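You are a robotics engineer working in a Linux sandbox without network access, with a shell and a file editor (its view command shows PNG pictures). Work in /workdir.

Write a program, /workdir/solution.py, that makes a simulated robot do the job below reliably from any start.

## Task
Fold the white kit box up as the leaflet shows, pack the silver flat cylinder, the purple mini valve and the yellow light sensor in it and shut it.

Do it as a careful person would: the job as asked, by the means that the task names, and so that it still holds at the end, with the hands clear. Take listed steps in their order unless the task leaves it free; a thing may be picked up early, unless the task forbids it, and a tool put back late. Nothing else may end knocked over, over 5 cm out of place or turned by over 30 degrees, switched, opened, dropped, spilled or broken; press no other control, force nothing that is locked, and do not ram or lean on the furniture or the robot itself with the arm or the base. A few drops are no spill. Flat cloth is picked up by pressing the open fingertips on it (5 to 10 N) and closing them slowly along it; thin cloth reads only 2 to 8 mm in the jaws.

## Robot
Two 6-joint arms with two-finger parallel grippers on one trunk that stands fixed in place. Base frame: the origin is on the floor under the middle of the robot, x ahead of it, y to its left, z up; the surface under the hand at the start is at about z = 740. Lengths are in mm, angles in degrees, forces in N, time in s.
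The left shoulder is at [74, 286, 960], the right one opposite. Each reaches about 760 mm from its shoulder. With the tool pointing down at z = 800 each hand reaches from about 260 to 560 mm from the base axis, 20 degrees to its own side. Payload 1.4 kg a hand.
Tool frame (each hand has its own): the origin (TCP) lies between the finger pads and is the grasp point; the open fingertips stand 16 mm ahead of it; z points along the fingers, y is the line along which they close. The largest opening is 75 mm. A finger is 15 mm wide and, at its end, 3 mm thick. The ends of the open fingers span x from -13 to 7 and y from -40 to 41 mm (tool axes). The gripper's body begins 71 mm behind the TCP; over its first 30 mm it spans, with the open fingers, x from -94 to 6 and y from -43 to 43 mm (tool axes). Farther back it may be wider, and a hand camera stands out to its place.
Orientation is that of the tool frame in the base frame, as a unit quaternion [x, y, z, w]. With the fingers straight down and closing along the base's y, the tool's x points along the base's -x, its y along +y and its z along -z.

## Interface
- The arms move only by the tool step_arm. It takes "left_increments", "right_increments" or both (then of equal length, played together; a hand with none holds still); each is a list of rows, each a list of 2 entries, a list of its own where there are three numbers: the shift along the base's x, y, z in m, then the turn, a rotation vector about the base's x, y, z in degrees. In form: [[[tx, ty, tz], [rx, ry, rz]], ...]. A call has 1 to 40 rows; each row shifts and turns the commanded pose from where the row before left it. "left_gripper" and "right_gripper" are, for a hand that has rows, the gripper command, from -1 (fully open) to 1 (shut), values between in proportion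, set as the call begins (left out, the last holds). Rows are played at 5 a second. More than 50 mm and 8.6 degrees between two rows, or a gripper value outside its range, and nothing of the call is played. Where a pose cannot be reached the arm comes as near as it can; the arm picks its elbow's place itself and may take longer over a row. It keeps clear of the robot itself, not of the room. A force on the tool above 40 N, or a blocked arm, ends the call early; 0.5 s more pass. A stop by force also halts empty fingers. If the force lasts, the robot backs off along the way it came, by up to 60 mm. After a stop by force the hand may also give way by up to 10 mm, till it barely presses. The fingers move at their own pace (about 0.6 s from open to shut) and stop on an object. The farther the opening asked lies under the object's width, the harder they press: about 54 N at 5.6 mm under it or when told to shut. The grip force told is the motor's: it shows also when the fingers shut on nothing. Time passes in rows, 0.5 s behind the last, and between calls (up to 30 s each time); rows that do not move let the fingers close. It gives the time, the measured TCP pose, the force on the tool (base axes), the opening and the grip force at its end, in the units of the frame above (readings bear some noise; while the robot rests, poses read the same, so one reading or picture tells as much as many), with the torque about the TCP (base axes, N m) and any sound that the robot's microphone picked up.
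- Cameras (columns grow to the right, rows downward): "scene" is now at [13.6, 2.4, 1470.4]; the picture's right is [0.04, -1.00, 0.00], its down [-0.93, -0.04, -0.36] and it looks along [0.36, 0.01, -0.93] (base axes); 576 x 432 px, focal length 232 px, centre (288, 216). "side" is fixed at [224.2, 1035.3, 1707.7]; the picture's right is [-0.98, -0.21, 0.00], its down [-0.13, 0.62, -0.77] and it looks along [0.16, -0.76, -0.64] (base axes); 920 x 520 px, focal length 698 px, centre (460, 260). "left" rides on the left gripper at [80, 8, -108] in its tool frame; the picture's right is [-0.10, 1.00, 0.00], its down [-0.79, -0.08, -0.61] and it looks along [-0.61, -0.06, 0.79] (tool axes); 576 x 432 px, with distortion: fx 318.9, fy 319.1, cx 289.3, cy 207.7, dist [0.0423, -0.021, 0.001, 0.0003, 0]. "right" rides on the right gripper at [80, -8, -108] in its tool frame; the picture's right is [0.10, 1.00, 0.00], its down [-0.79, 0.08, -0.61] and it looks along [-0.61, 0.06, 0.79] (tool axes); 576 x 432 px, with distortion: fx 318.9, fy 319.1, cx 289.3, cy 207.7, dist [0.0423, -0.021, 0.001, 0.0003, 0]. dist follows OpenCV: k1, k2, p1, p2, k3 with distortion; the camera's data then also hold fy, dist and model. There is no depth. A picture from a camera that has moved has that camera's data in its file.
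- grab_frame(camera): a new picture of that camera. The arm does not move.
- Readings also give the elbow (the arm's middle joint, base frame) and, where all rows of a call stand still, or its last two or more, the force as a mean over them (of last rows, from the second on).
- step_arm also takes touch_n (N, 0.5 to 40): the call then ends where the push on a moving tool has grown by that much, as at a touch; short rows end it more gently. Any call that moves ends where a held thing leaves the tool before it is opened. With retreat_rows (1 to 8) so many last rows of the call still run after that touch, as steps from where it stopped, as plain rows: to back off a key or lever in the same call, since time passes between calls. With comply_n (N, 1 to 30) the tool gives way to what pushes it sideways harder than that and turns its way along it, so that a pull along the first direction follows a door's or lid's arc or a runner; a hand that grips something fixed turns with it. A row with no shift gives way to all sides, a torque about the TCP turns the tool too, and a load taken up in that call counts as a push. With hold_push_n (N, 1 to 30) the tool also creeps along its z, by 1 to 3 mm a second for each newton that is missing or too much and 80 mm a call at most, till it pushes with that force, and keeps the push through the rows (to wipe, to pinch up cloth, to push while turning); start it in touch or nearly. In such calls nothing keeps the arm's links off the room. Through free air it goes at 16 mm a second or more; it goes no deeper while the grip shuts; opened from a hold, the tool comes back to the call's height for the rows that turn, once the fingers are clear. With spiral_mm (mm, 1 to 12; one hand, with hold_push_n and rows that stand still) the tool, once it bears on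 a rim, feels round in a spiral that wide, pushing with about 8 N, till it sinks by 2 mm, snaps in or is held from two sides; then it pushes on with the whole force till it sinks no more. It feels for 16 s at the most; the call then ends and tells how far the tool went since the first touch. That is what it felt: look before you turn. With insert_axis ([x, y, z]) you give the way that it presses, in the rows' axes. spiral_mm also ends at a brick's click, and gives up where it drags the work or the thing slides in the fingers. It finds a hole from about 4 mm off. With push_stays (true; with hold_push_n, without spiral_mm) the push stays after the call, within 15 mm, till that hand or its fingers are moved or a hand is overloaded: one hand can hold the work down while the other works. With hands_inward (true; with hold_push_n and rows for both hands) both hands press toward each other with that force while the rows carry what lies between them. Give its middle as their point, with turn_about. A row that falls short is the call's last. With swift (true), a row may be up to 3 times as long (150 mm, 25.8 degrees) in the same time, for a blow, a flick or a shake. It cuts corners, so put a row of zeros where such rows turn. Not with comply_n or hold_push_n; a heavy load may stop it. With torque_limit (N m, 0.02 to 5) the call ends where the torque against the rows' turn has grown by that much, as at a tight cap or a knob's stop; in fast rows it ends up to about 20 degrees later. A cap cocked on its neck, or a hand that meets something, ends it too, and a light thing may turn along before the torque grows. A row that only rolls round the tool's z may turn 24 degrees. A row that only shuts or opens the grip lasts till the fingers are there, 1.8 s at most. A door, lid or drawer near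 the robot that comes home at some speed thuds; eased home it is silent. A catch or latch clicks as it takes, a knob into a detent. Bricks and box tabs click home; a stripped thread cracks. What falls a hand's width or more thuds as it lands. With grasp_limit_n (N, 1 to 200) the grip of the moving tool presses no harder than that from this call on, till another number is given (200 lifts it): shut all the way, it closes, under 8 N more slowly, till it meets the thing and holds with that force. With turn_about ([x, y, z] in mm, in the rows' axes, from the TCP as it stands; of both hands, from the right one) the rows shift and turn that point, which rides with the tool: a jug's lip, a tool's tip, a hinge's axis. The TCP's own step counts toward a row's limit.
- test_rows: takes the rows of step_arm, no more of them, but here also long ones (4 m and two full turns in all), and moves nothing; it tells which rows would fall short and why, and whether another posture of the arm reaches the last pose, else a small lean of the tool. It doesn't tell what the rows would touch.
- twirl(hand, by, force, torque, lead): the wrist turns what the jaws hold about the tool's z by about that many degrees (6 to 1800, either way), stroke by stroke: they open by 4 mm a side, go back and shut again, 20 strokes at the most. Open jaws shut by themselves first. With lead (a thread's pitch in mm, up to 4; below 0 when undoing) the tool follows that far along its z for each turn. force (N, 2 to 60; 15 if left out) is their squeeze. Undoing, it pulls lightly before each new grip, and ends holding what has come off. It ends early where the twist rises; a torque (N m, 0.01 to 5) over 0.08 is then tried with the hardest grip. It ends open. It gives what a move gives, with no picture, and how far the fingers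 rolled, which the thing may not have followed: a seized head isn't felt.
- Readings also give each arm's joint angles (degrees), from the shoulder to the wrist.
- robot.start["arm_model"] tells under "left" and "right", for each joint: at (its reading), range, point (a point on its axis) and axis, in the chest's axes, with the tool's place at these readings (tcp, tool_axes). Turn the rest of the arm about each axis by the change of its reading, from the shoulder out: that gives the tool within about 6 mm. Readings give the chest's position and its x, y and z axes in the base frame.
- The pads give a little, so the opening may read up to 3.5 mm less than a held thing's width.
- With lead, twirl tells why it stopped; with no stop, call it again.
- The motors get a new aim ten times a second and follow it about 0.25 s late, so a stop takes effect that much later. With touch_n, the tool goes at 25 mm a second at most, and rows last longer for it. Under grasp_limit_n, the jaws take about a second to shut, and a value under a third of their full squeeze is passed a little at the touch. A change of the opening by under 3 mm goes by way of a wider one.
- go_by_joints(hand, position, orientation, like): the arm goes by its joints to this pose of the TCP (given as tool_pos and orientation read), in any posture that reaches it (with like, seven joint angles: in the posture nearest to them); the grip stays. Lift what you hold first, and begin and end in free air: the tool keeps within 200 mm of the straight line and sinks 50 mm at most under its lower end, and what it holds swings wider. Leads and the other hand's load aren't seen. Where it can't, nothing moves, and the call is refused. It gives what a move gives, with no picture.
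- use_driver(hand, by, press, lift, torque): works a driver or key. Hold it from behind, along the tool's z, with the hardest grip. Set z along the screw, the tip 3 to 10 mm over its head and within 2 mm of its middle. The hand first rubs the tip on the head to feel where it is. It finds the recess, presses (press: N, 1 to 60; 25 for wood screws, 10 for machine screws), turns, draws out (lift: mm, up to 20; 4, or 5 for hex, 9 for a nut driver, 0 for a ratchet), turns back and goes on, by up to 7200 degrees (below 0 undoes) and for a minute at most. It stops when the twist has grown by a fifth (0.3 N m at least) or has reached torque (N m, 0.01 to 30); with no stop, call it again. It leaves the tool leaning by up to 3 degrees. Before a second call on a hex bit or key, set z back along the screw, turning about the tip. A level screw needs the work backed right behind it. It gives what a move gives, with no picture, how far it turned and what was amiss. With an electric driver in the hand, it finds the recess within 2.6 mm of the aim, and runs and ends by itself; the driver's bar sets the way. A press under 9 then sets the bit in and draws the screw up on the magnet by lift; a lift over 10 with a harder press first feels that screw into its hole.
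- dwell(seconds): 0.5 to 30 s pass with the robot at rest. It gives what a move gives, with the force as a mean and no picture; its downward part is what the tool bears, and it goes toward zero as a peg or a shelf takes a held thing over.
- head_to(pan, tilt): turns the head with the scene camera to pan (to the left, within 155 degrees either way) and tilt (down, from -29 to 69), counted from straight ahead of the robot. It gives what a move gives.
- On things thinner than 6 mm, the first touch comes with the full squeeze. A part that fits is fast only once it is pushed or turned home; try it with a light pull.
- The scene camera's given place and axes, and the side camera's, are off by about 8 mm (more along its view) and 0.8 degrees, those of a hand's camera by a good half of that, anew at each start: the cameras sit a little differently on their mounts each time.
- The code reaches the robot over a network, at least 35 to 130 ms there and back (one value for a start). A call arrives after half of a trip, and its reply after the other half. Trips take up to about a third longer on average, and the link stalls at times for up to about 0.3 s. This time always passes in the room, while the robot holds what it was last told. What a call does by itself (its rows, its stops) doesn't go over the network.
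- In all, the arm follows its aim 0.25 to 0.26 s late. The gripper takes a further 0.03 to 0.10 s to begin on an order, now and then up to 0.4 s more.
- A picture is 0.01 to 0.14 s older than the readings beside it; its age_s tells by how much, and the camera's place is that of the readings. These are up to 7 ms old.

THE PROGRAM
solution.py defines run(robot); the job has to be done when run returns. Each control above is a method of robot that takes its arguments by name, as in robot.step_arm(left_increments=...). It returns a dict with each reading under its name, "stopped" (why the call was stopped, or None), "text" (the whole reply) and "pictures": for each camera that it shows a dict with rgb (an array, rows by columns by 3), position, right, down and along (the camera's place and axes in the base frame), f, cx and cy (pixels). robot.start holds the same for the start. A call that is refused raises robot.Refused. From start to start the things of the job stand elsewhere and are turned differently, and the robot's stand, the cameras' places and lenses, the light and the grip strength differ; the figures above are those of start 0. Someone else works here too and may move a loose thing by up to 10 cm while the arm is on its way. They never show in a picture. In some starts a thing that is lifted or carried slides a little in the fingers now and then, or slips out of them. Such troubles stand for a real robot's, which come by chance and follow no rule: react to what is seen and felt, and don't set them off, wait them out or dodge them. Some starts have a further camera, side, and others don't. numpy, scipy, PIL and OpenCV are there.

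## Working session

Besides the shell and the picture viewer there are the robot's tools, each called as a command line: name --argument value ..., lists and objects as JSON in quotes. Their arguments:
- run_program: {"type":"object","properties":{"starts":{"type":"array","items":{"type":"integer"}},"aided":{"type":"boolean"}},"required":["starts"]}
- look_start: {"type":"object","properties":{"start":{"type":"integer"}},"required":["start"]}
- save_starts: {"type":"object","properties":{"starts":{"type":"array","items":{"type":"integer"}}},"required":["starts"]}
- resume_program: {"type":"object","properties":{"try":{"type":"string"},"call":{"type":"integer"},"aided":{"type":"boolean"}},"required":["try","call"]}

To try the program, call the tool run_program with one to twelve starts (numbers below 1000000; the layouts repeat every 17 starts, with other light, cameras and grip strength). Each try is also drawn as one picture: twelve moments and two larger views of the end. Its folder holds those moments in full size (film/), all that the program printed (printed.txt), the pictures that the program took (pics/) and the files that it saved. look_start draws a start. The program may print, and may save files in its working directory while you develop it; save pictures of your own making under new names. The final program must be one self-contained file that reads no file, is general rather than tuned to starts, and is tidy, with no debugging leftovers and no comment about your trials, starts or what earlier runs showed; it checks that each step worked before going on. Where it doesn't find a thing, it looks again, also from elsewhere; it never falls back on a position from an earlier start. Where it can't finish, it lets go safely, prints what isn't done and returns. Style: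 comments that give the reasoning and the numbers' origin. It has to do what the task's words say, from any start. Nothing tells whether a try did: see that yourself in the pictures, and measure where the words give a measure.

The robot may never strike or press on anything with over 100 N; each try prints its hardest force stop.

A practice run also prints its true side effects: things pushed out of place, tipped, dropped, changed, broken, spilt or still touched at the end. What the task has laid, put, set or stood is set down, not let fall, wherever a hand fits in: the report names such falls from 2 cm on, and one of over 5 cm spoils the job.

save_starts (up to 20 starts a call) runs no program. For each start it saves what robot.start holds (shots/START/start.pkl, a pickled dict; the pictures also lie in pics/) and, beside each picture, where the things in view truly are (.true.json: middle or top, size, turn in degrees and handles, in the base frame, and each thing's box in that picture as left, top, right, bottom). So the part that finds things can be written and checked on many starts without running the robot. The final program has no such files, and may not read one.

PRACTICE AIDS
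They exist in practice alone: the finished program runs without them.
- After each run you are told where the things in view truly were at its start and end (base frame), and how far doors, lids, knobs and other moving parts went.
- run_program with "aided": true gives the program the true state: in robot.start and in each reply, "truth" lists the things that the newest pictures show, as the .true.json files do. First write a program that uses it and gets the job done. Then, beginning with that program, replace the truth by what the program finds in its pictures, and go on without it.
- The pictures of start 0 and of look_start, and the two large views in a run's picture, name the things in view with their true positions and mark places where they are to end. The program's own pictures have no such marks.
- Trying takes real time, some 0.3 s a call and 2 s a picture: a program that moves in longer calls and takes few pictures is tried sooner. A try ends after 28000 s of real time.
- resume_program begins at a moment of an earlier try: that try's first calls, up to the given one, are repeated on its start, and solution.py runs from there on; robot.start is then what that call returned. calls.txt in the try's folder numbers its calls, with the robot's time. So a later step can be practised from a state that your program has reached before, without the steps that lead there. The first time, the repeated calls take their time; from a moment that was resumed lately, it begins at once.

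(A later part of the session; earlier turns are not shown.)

```bash
cd /workdir && wc -l src/*.py && cat src/7_fold.py
```

```text
   159 src/1_geometry.py
   147 src/2_box.py
   278 src/3_vision.py
   386 src/4_arm.py
   286 src/5_bench.py
   253 src/6_parts.py
   666 src/7_fold.py
  2175 total
# ---------------------------------------------------------------------------------------------
# Folding
# ---------------------------------------------------------------------------------------------
# Way points are in the box's axes; the hinges' and edges' numbers are those of make_panels().
# Angles to fold to follow from how this card springs back: folded to 40, 90 or 150 degrees it
# comes to rest at about 13, 45 or 80, and 15 s of holding add another 9.

SIDE_ANGLES, EAR_ANGLES = range(0, 100, 14), range(-12, 110, 17)   # where a look seeks them
LID = ('back', 'lid', 'flap')
END_ON = np.array([[-1, 0, 0], [0, 0, -1], [0, -1, 0.0]])   # fingers toward -v, astride the card
ASKEW = rot_z(18) @ END_ON      # the same with the wrist nearer the robot, where it reaches farther


def polar(angle):
    """Along and across a panel that has risen by angle about a hinge along v."""
    return np.array([cos(angle), 0, sin(angle)]), np.array([-sin(angle), 0, cos(angle)])


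def inner_wall(angles, r=48.1):
    """The point r along the inner wall at these angles of front, top and inner, with the wall's
    direction and its normal."""
    total = np.cumsum(angles)
    ways = np.c_[0 * total, -cos(total), sin(total)]
    return np.array([-10, -81.5, 1.5]) + [48, 6.9, r] @ ways, ways[2], np.cross(ways[2], [1, 0, 0])


class Job(Packer):
    """Each step returns whether it is seen to have worked, and may be called again if not."""

    def expect(self, angles):
        self.box = self.box.bent(angles)

    def overhangs(self):
        return self.box.p[0] - 140 < self.table.edge - 2

    def over_side(self, s, v):
        """Bring the right hand's outer finger over a side's edge, look, and return its axes.

        The fingers lean toward the lid so that the wrist stays clear of the other arm. Going down,
        the hand will also lean outward a little, so that the inner finger stays off the card.
        """
        R = tool(90, 20)
        self.rig.arms['right'].use([4, -s * 28, TIP + 1])
        self.travel('right', self.at([149 * s, v, 85], R), 56, 85)
        self.look('right', {named('side', s): SIDE_ANGLES})
        return rot_y(8 if s > 0 else -6) @ R

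    def loosen_side(self, s):
        """Break the side's crease, so that its edge stands off the table.

        A fingertip can't lift the short, stiff side while it lies flat. So the left hand pins the
        side, and the right one lifts the whole blank by its opposite edge, a lever five times as long.
        """
        rig, name, M = self.rig, named('side', s), np.array([-s, 1, 1])
        self.pin('left', 107 * s, 5, tool(-70 if s > 0 else -90, 30), 16)
        R = self.over_side(-s, -20)
        offset = ZERO

        def to(p, force=ZERO):
            return self.at(M * p + offset, R, M * force)

        def arc(angle, press, lift):
            along, across = polar(angle)
            return to([-91.5, -20, 0] + 231.5 * along, lift * across - press * along)

        rig.move('right', to([150, -20, 22]))
        rig.settle('right')
        # A flat edge is only caught with the fingertip pressed on the table beside it.
        down = -UP * (self.box.angle[named('side', -s)] < 6)
        rig.move('right', to([148, -20, 2] + 3 * down), to([148, -20, 2] + 2 * down, 4 * down), step=5)
        rig.move('right', to([139, -20, 2] + 2 * down, [-3, 0, 0] + 3 * down),
                 to([139, -20, 2] + 2 * down, [-6, 0, 0] + 2 * down), step=4)
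        offset = np.clip(self.where('right') - M * [140, -20, 0], -6, 6) * [1, 1, 0]
        rig.move('right', arc(2, 6, 0.4), arc(5, 6, 1), step=5)
        rig.move('right', *[arc(a, 6, 1.5) for a in np.linspace(10, 40, 5)], step=12)
        rig.move('right', *[arc(a, 4, 0) for a in np.linspace(32, 10, 4)], arc(7, 2, 0), step=20)
        offset = ZERO
        rig.move('right', to([152, -20, 25]), to([146, -30, 60]), to([120, -130, 100]))
        self.rise('left', 80)
        self.travel('left', self.at([0, 160, 110], tool(-80, 30)))
        self.over_side(s, -45)
        self.travel('right', self.at([0, -150, 110], R))
        return self.box.angle[name] > 6

    def loosen_overhang(self):
        """Where the near side overhangs the table, a slanting pad gets under its edge."""
        rig = self.rig
        self.pin('left', -15, 45, rot_x(-30) @ DOWN, 22)
        self.over_side(-1, -45)
        # Wide open and leaning as far as the plate allows, the inner finger stays off the floor.
        rig.arms['right'].use([2, 37.5, TIP - 8])
        R = rot_y(-9) @ tool(90, 5)

        def edge(angle, press, lift, short=0):
            along, across = (way * [-1, 1, 1] for way in polar(angle))
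            return self.at([-91.5, -45, 0] + (48.5 + short) * along, R, lift * across - press * along)

        rig.move('right', self.at([-148, -45, 30], R), gap=75, wait=2)
        rig.settle('right')
        rig.move('right', edge(0, 0, 0, 8), step=6)
        rig.move('right', edge(0, 1, 0), edge(0, 6, 0), step=4)
        rig.move('right', edge(8, 6, 2), edge(16, 6, 3.5), edge(30, 5, 4), edge(45, 3, 4.5), step=4)
        rig.move('right', edge(30, 2, 2), edge(16, 0, 0), edge(16, 0, 0, 8), step=6)
        self.over_side(-1, -45)
        return self.box.angle['side-'] > 6

    def fold_side(self, s):
        """The pad carries the edge up, then pushes the wall in as far as the ears' roots allow."""
        rig, name, M = self.rig, named('side', s), np.array([s, 1, 1])
        self.pin('left', -15, 45, rot_x(-30) @ DOWN, 22)
        upright = self.over_side(s, -45)
        start, offset, extra = self.box.angle[name], ZERO, ZERO
        if start > 80:
            return True

        def to(p, force=ZERO, lean=0):
            p, R, force = self.at(M * (p + offset), rot_y(s * lean) @ upright, M * force)
            return p, R, force + extra

        def edge(angle, press=0, lift=0, short=0):
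            along, across = polar(angle)
            return to([91.5 + short, -45, -6.5] + 48.5 * along - 1.5 * across,
                      lift * across - press * along)

        def face(angle, r, push, lean=0):
            along, across = polar(angle)
            return to([91.5, -45, 1.5] + r * along - 1.5 * across, push * across, lean)

        rig.move('right', to([149, -45, 22]) if start < 25 else edge(start, short=14))
        rig.settle('right')
        if start < 25:
            # Pushed end on, the side doesn't give, so the finger feels where it really is.
            u = 91 + 48.5 * cos(start)
            rig.move('right', to([148, -45, 1]), step=5)
            rig.move('right', to([u, -45, 1], [-1, 0, 0]), to([u, -45, 2], [-5, 0, 0]), step=4)
            offset = np.array([np.clip(s * self.where('right')[0] - u, -8, 8), 0, 0])
        rise = ((32, 3, 4), (45, 2, 4.5), (60, 1, 4.5), (75, 0, 4.5), (90, 0, 4.2))
        rig.move('right', edge(20, 4, 2) if start < 25 else edge(start),
                 *[edge(*each) for each in rise if each[0] > start + 5], step=6)
        # The wall has to follow before the finger goes lower, or the lever gets too short.
        for stage in ((110, 39, 4), (130, 38, 4.5, 5), (145, 38, 9, 8)):
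            extra = extra + rig.insist('right', rounds=2)
            rig.move('right', face(*stage), step=6)
        rig.dwell(20)
        extra = ZERO
        rig.move('right', face(120, 42, 2, 5), face(95, 42, 0), face(70, 46, 0), step=10)
        self.rise('right', 85)
        # The ears' roots bear on the flat walls in the overfold and are left splayed out.
        self.expect({named(ear, s): -14 for ear in ('front ear', 'back ear')})
        return self.look('right', {name: SIDE_ANGLES})[name] > 80

    def fold_ear(self, hand, s):
        """Pinch the ear and wind it in with the wrist; a push would only tip the soft side over."""
        rig, t = self.rig, SIDE[hand]
        name, side = named('back ear' if t > 0 else 'front ear', s), named('side', s)
        M = np.array([s, t, 1])
        if self.pins.get(OTHER[hand]) != (-30, -106 * t):
            self.rise(OTHER[hand], 100)
            self.travel(hand, self.at([-30, 190 * t, 125], tool(-30 * t, 10)), height=100)
        self.pin(OTHER[hand], -30, -106 * t, rot_x(25 * t) @ DOWN, 15)
        rig.arms[hand].use([0, 0, TIP])

        def to(angle, z=35, wrist=None):
            def along(a):
                return M * [-sin(a), cos(a), 0]
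            hinge = M * [91.5 + 40 * cos(self.box.angle[side]), 78.3, z]
            # High over the far ear the hand has to lean to be in reach.
            lean = (z - 35) / 4.5 * (s > 0)
            R = tool(heading(-s * along(angle if wrist is None else wrist)), lean)
            return self.at(hinge + (42 if s > 0 else 36) * along(angle), R)

        def wrist_for(angle):
            # The wrist's roll doesn't span the fold, so it may start askew and draw the ear round.
            return next((a for a in np.arange(angle, angle + 70, 3)
                         if rig.arms[hand].room(*to(angle, 95, a)[:2]) > 8), angle + 70)

        def look():
            return self.look(hand, {name: EAR_ANGLES, side: self.box.angle[side] - np.r_[0, 14]})[name]

        start = self.box.angle[name]
        self.travel(hand, to(start, 95, wrist_for(start)), 36)
        start = look()
        # An ear short of square would stand in the way of its wall.
        if start > 84:
            return True
        wrist = wrist_for(start)
        rig.move(hand, to(start, 95, wrist), to(start, 62, wrist))
        rig.settle(hand)
        rig.move(hand, to(start, 35, wrist), step=10)
        if self.where(hand)[2] > 44:
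            raise Setback(f'a finger has landed on the {name}')
        rig.pinch(hand, to(wrist), 20)
        rig.move(hand, *[to(a) for a in np.linspace(wrist, 155, 13)[1:]], turn=7)
        rig.dwell(14)
        rig.move(hand, *[to(a) for a in np.linspace(155, 90, 6)[1:]], turn=7)
        rig.open(hand, 36)
        rig.move(hand, to(90, 60), to(90, 95))
        return look() > 84

    def pin_for_front(self):
        if self.pins.get('left') != (0, 62):
            self.rise('left', 100)
            self.travel('right', self.at([0, -190, 130], rot_x(30) @ DOWN), height=100)
        self.pin('left', 0, 62, tool(-90, 34), 22)

    def loosen_front(self):
        """Lift the inner wall's free end by friction, so that the front wall stays off the table."""
        rig, R, offset = self.rig, rot_x(45) @ DOWN, ZERO
        self.pin_for_front()
        rig.arms['right'].use([1, -10, TIP])

        def to(v, z, force=ZERO):
            return self.at([-10, v, z], R, force)

        def arc(angle, press, lift):
            p, along, across = inner_wall([angle, 0, 0])
            return self.at(p + offset, R, lift * across - press * along)

        self.travel('right', to(-195, 90), 20)
        if self.look('right', {'front': (0, 13, 26)})['front'] > 7:
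            return True
        rig.move('right', to(-195, 22))
        rig.settle('right')
        rig.move('right', to(-194, 1), to(-194, 2, -4 * UP), step=5)
        rig.move('right', to(-184, 2, [0, 3, -3]), to(-184, 2, [0, 8, -2]), step=4)
        offset = np.clip(self.where('right') - [-10, -184.5, 0], -6, 6) * [1, 1, 0]
        rig.move('right', arc(4, 8, 0.5), arc(10, 8, 1.5), step=5)
        rig.move('right', arc(20, 8, 2), arc(30, 7, 2), arc(45, 6, 2), step=8)
        rig.move('right', arc(35, 3, 1), arc(22, 1, 0), step=10)
        rig.move('right', to(-198, 35), to(-195, 90))
        return self.look('right', {'front': (0, 13, 26)})['front'] > 7

    def raise_front(self):
        """With a finger under it, bring the front wall up against the ears and bend its top over."""
        rig, start = self.rig, self.box.angle['front']
        self.pin_for_front()
        rig.arms['right'].use([1, -10, TIP])

        def edge(angles, lean, push, short=0):
            p, _, across = inner_wall(angles)
            R = rot_x(lean) @ DOWN
            return self.at(p - 1.5 * across + R @ [0, -short, 11], R, push * across)

        def face(angles, push):
            p, _, across = inner_wall(angles, 37)
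            return self.at(p - 1.5 * across, rot_x(10) @ DOWN, push * across)

        self.travel('right', self.at([-10, -198, 35 + start], rot_x(45) @ DOWN), 20, 60)
        rig.move('right', edge([start, 0, 0], 40, 0, 8), step=8)
        rig.move('right', edge([start, 0, 0], 40, 0), edge([30, 6, 6], 32, 2), edge([45, 7, 7], 25, 2),
                 edge([60, 7, 7], 18, 2), edge([75, 7, 7], 10, 2), face([90, 7, 7], 2.2), step=8)
        rig.move('right', face([90, 20, 14], 3.5), face([90, 35, 25], 4), face([90, 50, 40], 4.5), step=6)
        rig.dwell(5)
        rig.move('right', face([90, 35, 25], 2), face([80, 25, 20], 1), face([60, 20, 15], 0),
                 face([40, 15, 10], 0), step=12)
        self.rise('right', 115)
        return self.look_at_front()['front'] > 35

    def look_at_front(self):
        self.rig.arms['right'].use([0, 0, TIP])
        self.travel('right', self.at([-10, -165, 130], rot_x(15) @ DOWN), 55, 115)
        return self.look('right', *[dict(zip(('front', 'top', 'inner'), angles)) for angles in (
            (13, 0, 0), (25, 45, 1), (43, 43, 1), (55, 55, 20), (90, 80, 99))])

    def roll_front(self):
        """Roll the inner wall over the ears, and push its tabs into the floor's slots."""
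        rig, arm = self.rig, self.rig.arms['right']
        if rig.clicks >= 2:
            return True
        self.pin_for_front()
        self.look_at_front()
        start = [self.box.angle[name] for name in ('front', 'top', 'inner')]

        def face(angles, lean, push, short=0, up=0):
            p, _, across = inner_wall(angles, 37)
            return self.at(p - (1.5 + short + 5 * abs(across[1])) * across + up * UP,
                           rot_x(lean) @ DOWN, push * across)

        def bent(front, more):
            # How the bend is shared between the top's two creases hardly moves the wall.
            return np.r_[front, min(start[1] + start[2] + more, 100) * np.array([0.56, 0.44])]

        if start[2] < 80:
            # The inner finger lays the inner wall level; the outer one comes down outside the front.
            arm.use([1, 27.5, TIP])
            self.travel('right', face(start, 10, 0, 12, 35), 55, 115)
            rig.move('right', face(start, 10, 0, 10))
            rig.move('right', face(start, 10, 0), face(bent(72, 7), 10, 1), face(bent(90, 19), 8, 2),
                     step=8)
            rig.move('right', face(bent(90, 35), 4, 3.5), face(bent(90, 100), 0, 4.5), step=6)
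            # The jaws narrow as they sink, which wipes the inner wall down and back. As it gives
            # way the robot may take it for something dropped.
            for gap, z, push in ((44, 35, 5), (30, 20, 9), (30, 10, 7)):
                arm.use([1, -gap / 2, TIP])
                with suppress(Slip):
< truncated lines 305-371 >
...])[0][2] < TABLE + 45
        start = np.array([5, 4, 0] if flat else [self.box.angle[name] for name in LID])
        raised = np.maximum([20, 22, 0], start * [1, 1, 0])

        def bent(angles):
            return self.box.bent(dict(zip(LID, angles)))

        def under(angles, short=0, low=0):
            slant = self.box.R @ rot_x(-50) @ DOWN
            p = bent(angles).spot('flap', [25, 323.5, -1.5])[0] + 21 * slant[:, 2]
            return p - low * UP + short * self.box.R[:, 1], slant

        def held(*angles, short=0, taut=0):
            # A pull along the lid makes the back wall's crease give rather than the lid's.
            p, R = bent(angles).spot('flap', [25, 303.5 + short, 0])
            return p, R @ ASKEW, bent(angles).spot('lid', ZERO)[1] @ [0, 3 * taut, 2 * taut]

        # The open jaws take in an end that is up to 20 mm lower or higher than it was seen.
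        arm.use([1, 37.5, TIP])
        self.travel('left', under(start, 45, -10), 75, 60 + 3 * start[0])
        rig.move('left', under(start, 38, 8))
        rig.settle('left')
        if flat:
            # A flat end is lifted off the table by tipping the tray, and laid on the lower finger.
            self.take_front_wall()
            rig.move('right', self.on_front_wall(14), turn=3)
        rig.move('left', under(start, 0, 8), step=10)
        if flat:
            rig.move('right', self.on_front_wall(), turn=3)
            self.leave_front_wall()
        self.pin_for_lid()
        arm.use([1, 20, TIP])
        rig.move('left', *[under(angles) for angles in np.linspace(start, raised, 4)], step=12, gap=40)
        arm.use([0, 0, TIP])
        if rig.pinch('left', held(*raised), 40, step=4) < 1:
            rig.open('left', 30)
            rig.move('left', held(*raised, short=60))
        else:
            way = ((35, 22, -8), (50, 24, -17), (60, 25, -25), (70, 27, -33), (80, 28, -41), (91, 30, -50))
            rig.move('left', *[held(*each, taut=min(each[0] / 70, 1)) for each in way
                               if each[0] > raised[0]], step=12)
            rig.insist('left', rounds=2)
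            rig.dwell(3)
            rig.move('left', held(80, 26, -40, taut=0.5), held(70, 22, -32), held(55, 18, -24),
                     held(42, 16, -18), step=20)
            rig.open('left', 30)
            rig.move('left', held(42, 16, -18, short=60))
        return self.look_at_lid({}, {'back': (0, 20, 30, 40, 50), 'lid': (10, 24), 'flap': -17})['back'] > 22

    def fold_wing(self, s):
        """Pinch the wing from its outer end and wind it in with the wrist, like an ear."""
        rig, name = self.rig, named('wing', s)
        self.pin_for_lid()
        rig.arms['left'].use([0, 0, TIP])

        def to(angle, short=0, wrist=None):
            p = self.box.bent({name: angle}).spot(name, [119 * s, 251.7 + short, 0])[0]
            R = self.box.bent({name: angle if wrist is None else wrist}).spot(name, ZERO)[1]
            return p, R @ END_ON @ rot_z(90 - 90 * s)

        # Square on the near wing, the gripper's body would meet the robot's plate.
        start = self.box.angle[name]
        wrist = next((a for a in np.arange(max(start, 45 * (s < 0)), start + 60, 3)
                      if rig.arms['left'].room(*to(start, 45, a)) > 5), start + 60)
        p, R = to(start, 55, wrist)
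        self.travel('left', (p + [40, 0, 50], R), 44, 150)
        rig.move('left', (p, R), to(start, 25, wrist))
        rig.settle('left')
        rig.move('left', to(start, 0, wrist), step=10)
        rig.pinch('left', to(wrist), 40)
        rig.move('left', *[to(a) for a in np.linspace(wrist, 152, 13)[1:]], turn=7)
        rig.dwell(20)
        rig.move('left', *[to(a) for a in np.linspace(152, 90, 6)[1:]], turn=7)
        rig.open('left', 25)
        rig.move('left', to(90, 110))
        # Only a square wing finds its way in between the sides.
        return self.look_at_lid({name: range(0, 100, 22), 'lid': (12, 24)})[name] > 78

    def fold_flap(self):
        """Fold the flap only a little past square: its spring is what will keep the lid shut."""
        rig = self.rig
        self.pin_for_lid()
        rig.arms['left'].use([0, 0, TIP])
        start, back = self.box.angle['flap'], self.box.angle['back']

        def to(flap, back, short=0):
            p, R = self.box.bent({'flap': flap, 'back': back}).spot('flap', [-10, 303.5 + short, 0])
            return p, R @ ASKEW

        self.travel('left', to(start, back, 55), 44, 150)
        rig.move('left', to(start, back, 35))
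        rig.settle('left')
        rig.move('left', to(start, back), step=10)
        rig.pinch('left', to(start, back), 40)
        # The lid is let down meanwhile, or the hand would end up over the other one.
        rig.move('left', *[to(a, np.interp(a, [30, 98], [back, 12]))
                           for a in np.linspace(start, 98, 12)[1:]], turn=7)
        rig.dwell(5)
        rig.move('left', *[to(*each) for each in np.linspace([98, 12], [55, 28], 5)[1:]], turn=7)
        rig.open('left', 30)
        rig.move('left', to(55, 28, 45))
        self.park('left')
        return self.look_at_lid({'back': (15, 25, 35), 'lid': (12, 24), 'flap': (52, start)})['flap'] > 35

    def push_lid(self):
        """Push the lid over from behind until the wings have entered and the flap hangs over the
        front wall. The right hand holds the front wall down until the flap needs its place."""
        rig = self.rig
        self.pin('right', -10, -74, rot_y(-15) @ rot_x(42) @ DOWN, 10, 48)
        rig.arms['left'].use([1, 0, TIP])
        start = self.box.angle['back'], self.box.angle['lid']

        def to(back, lid, r, push=0, short=0):
            p, R = self.box.bent({'back': back, 'lid': lid}).spot('lid', [10, 129.6 + r, -3.5 - short])
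            pitch = np.interp(back + lid, [35, 60, 115, 152], [8, 20, 40, 50])
            return p, self.box.R @ rot_x(pitch - 90) @ DOWN, push * R[:, 2]

        p, R, _ = to(*start, 110, short=15)
        self.travel('left', (p - 110 * R[:, 2] + 70 * UP, R), 0, 150)
        rig.move('left', (p - 90 * R[:, 2], R), (p, R))
        rig.settle('left')
        way = ((45, 14, 97, 1.3), (55, 16, 90, 1.5), (65, 17, 82, 1.7), (78, 20, 76, 2), (90, 24, 75, 2.3))
        rig.move('left', to(*start, 110), *[to(*each) for each in way if sum(each[:2]) > sum(start)], step=12)
        rig.move('left', to(90, 32, 76, 2.7), to(90, 40, 77, 3), to(90, 48, 78, 3), to(90, 54, 78, 3), step=6)
        p, R = rig.arms['right'].aim
        self.pins.pop('right')
        rig.move('right', (p, R), (p + self.box.R @ [0, -40, 25], R), (p + self.box.R @ [0, -60, 70], R))
        rig.move('left', to(90, 62, 78, 3), step=5)
        self.expect({'back': 90, 'lid': 62})

    def tuck_flap(self):
        """Tuck the flap in behind the front wall and press the lid level."""
        rig, right, left = self.rig, self.rig.arms['right'], self.rig.arms['left']
        self.push_lid()
        offset = ZERO

        def to(v, z, push=0, press=0, lean=0):
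            return self.at([0, v, z] + offset, rot_x(lean) @ DOWN, [0, push, -press])

        # The right hand's inner finger takes over the lid, with the outer one before the flap.
        right.use([1, -30, TIP])
        rig.swing('right', to(-105, 160), 60)
        rig.move('right', to(-101, 125, lean=4))
        rig.settle('right')
        rig.move('right', to(-99, 102, 0, 1.3, 4), step=6)
        # The left fingers stand behind the back wall, or the light box would slide off the push.
        p, R = left.aim
        left.use([-5, 0, TIP])
        rig.move('left', left.aim, (p + self.box.R @ [0, 50, 25], R), (self.at([0, 120, 90])[0], R))
        R = tool(-90, 41)
        rig.swing('left', self.at([0, 120, 50], R), 50)
        for v, z, step in ((96, 16, 25), (88, 11, 4)):
            rig.move('left', self.at([0, v, z], R), step=step)
            rig.settle('left')
        rig.move('left', self.at([0, 88, 7.5], R, -4 * UP), self.at([0, 88, 7.5], R, [0, -2, -15]), step=4)
        offset = np.array([0, np.clip(self.where('left')[1] - 88, -4, 4), 0])
        # The outer pad folds the flap back until it lies flat on it, its edge over the opening.
        rig.move('right', to(-90, 95, 0, 1.3, 4), to(-85, 89, 0.5, 1.4, 4), step=5)
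        rig.move('right', to(-78, 87, 4, 2.2, 3), to(-70, 85, 7, 2.8, 2), to(-61, 84, 9, 3.3), step=3)
        # The pads don't slide on card, so hand, flap and lid turn as one about the lid's hinge.
        hinge, (p, R) = self.at([0, 86, 49.5])[0], right.aim
        turn = self.box.R @ rot_x(np.degrees((self.where('right')[2] - 60) / 140)) @ self.box.R.T
        p = np.r_[p[:2], right.tip()[0][2]]
        rig.move('right', (hinge + turn @ (p - hinge), turn @ R, turn @ right.force), step=3, turn=1.5)
        # The flap's edge is inside. The outer finger lets go, and the inner one presses on.
        right.use([1, 30, TIP])
        p, R = right.tip()
        right.use([1, 37.5, TIP])
        right.aim = (p + 7.5 * R[:, 1], R)
        rig.move('right', (p, R, -2.4 * UP), gap=75, step=2, wait=3)
        R = self.box.R @ rot_x(-3) @ DOWN
        rig.move('right', (p, R, -3 * UP), turn=3)
        for push in (6, 9, 12, 15):
            rig.move('right', (np.r_[p[:2], TABLE + 51], R, -push * UP), step=3)
            if self.where('right')[2] < 52:
                break
        self.rise('right', 120)
        self.rise('left', 120)

    def shut(self):
        """Once the flap is in, a lid that stands ajar needs only another press."""
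        def look():
            self.park()
            self.rig.dwell(3)
            return self.look_at_lid({}, *[dict(zip(LID, angles)) for angles in (
                (88, 94, 88), (88, 75, 95), (60, 40, 65), (50, 30, 60), (40, 25, 60))])['lid']

        if look() < 70:
            self.tuck_flap()
        else:
            self.pin('right', 0, -50, DOWN, 6, 48)
        self.expect({'back': 90, 'lid': 90, 'flap': 90})
        return look() > 78

    def choose_places(self):
        """Where the box is to lie for the tray's folds, and where for the lid's.

        Nearer than x = 368 the hands meet the robot's plate, and beyond 385 the far side is out
        of reach. A fingertip needs 15 mm of table beside the near side, or else none at all. The
        box is turned and moved from there only as far as it takes to keep off the leaflet.
        """
        # The robot keeps off its plate by its own readings, which cost 2.4 mm a degree of error.
        edge, errors = self.table.edge, self.rig.arms['right'].errors
        nearest = 368 + np.clip(2.4 * (errors[3] + errors[4]) - 6, 0, 12)
        x = max(nearest, edge + 155 if edge <= 232 else min(edge + 126, 376))

        def best(places, outermost):
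            def merit(place):
                box = Box(*place)
                clear = self.table.clearance(np.array([box.at(p)[0] for p in outermost]))
                return min(clear, 18) - length((place - places[0]) * [0.3, 0.1, 1])
            return max(places, key=merit)

        # The outermost points are the blank's far corners and those of the hands at work there.
        self.work_place = best(np.array(list(product([x], (-65, -80, -95), (0, 2, 4, 6)))),
                               [[128, 261, 0], [128, 180, 0], [140, 120, 0], [165, -15, 10]])
        self.lid_place = best(np.array(list(product((404, 401, 398), [-103], [16]))), [[203, 175, 90]])

    def steps(self):
        """(what is to be done, the step, its arguments, how often it may be tried)"""
        yield 'finding the blank', self.begin, (), 2
        yield 'calibrating the arms', self.calibrate, (self.first_sights,), 3
        self.choose_places()
        yield 'clearing the way', self.clear_the_way, (), 12
        yield 'sliding the blank into reach', self.slide, (self.work_place,), 7
        yield 'calibrating the arms', self.calibrate, (self.working_sights,), 3
        yield 'sliding the blank into reach', self.slide, (self.work_place, 9), 4
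        if self.overhangs():
            yield 'folding the sides up', self.loosen_overhang, (), 3
        else:
            yield 'folding the sides up', self.loosen_side, (-1,), 5
        yield 'folding the sides up', self.loosen_side, (1,), 5
        for s in (1, -1):
            yield 'folding the sides up', self.fold_side, (s,), 3
        for hand, s in (('right', -1), ('right', 1), ('left', 1), ('left', -1)):
            yield 'folding the ears in', self.fold_ear, (hand, s), 3
        yield 'folding the front wall up', self.loosen_front, (), 4
        yield 'folding the front wall up', self.raise_front, (), 3
        yield 'locking the inner wall', self.roll_front, (), 4
        yield 'raising the lid', self.shift_tray, (), 3
        yield 'raising the lid', self.raise_lid, (), 4
        for s in (1, -1):
            yield 'folding the wings in', self.fold_wing, (s,), 3
        yield 'folding the flap in', self.fold_flap, (), 3
        for name in PARTS:
            yield f'packing the {name}', self.pack, (name,), 8
        yield 'shutting the lid', self.shut, (), 4

    def begin(self):
        self.find_blank()
        if abs(self.box.place[2]) > 90:
            self.rig.mirror()
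            self.head = None
            self.box = None
            self.find_blank()
        return True

    def let_go(self):
        """Free both hands without pulling on the card, and take them away."""
        rig = self.rig
        for arm in rig.arms.values():
            arm.let_rest()
        if self.held:
            hand, _, _, (p, R), gap = self.held
            if abs(rig.arms[hand].gap - gap) < 8:
                self.put(p, R, self.safe_height())
            self.held = None
        for hand, arm in rig.arms.items():
            p, R = arm.aim
            if hand not in self.pins and p[2] < TABLE + self.safe_height():
                rig.open(hand, min(arm.gap + 16, 75))
                back = next((d for d in (55, 35, 15) if arm.room(p - d * R[:, 2], R) > 2), 0)
                rig.move(hand, (p - back * R[:, 2], R), step=12)
        self.park()
        for hand in SIDE:
            rig.anchor(hand)

    def attempt(self, step, arguments, tries):
        upset = False
        for _ in range(tries):
            try:
                if upset:
                    self.let_go()
                    if self.box:
                        self.find_box()
                    upset = False
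                if step(*arguments):
                    return True
            except Setback as setback:
                print(f'Beginning the step anew: {setback}.')
                upset = True
        return False


def run(robot):
    job = Job(robot)
    for what, *step in job.steps():
        if not job.attempt(*step):
            print(f'Not done: {what}, and all that comes after it.')
            break
    for _ in range(3):
        try:
            return job.let_go()
        except Setback as setback:
            print(f'The hands are not clear yet: {setback}.')
```

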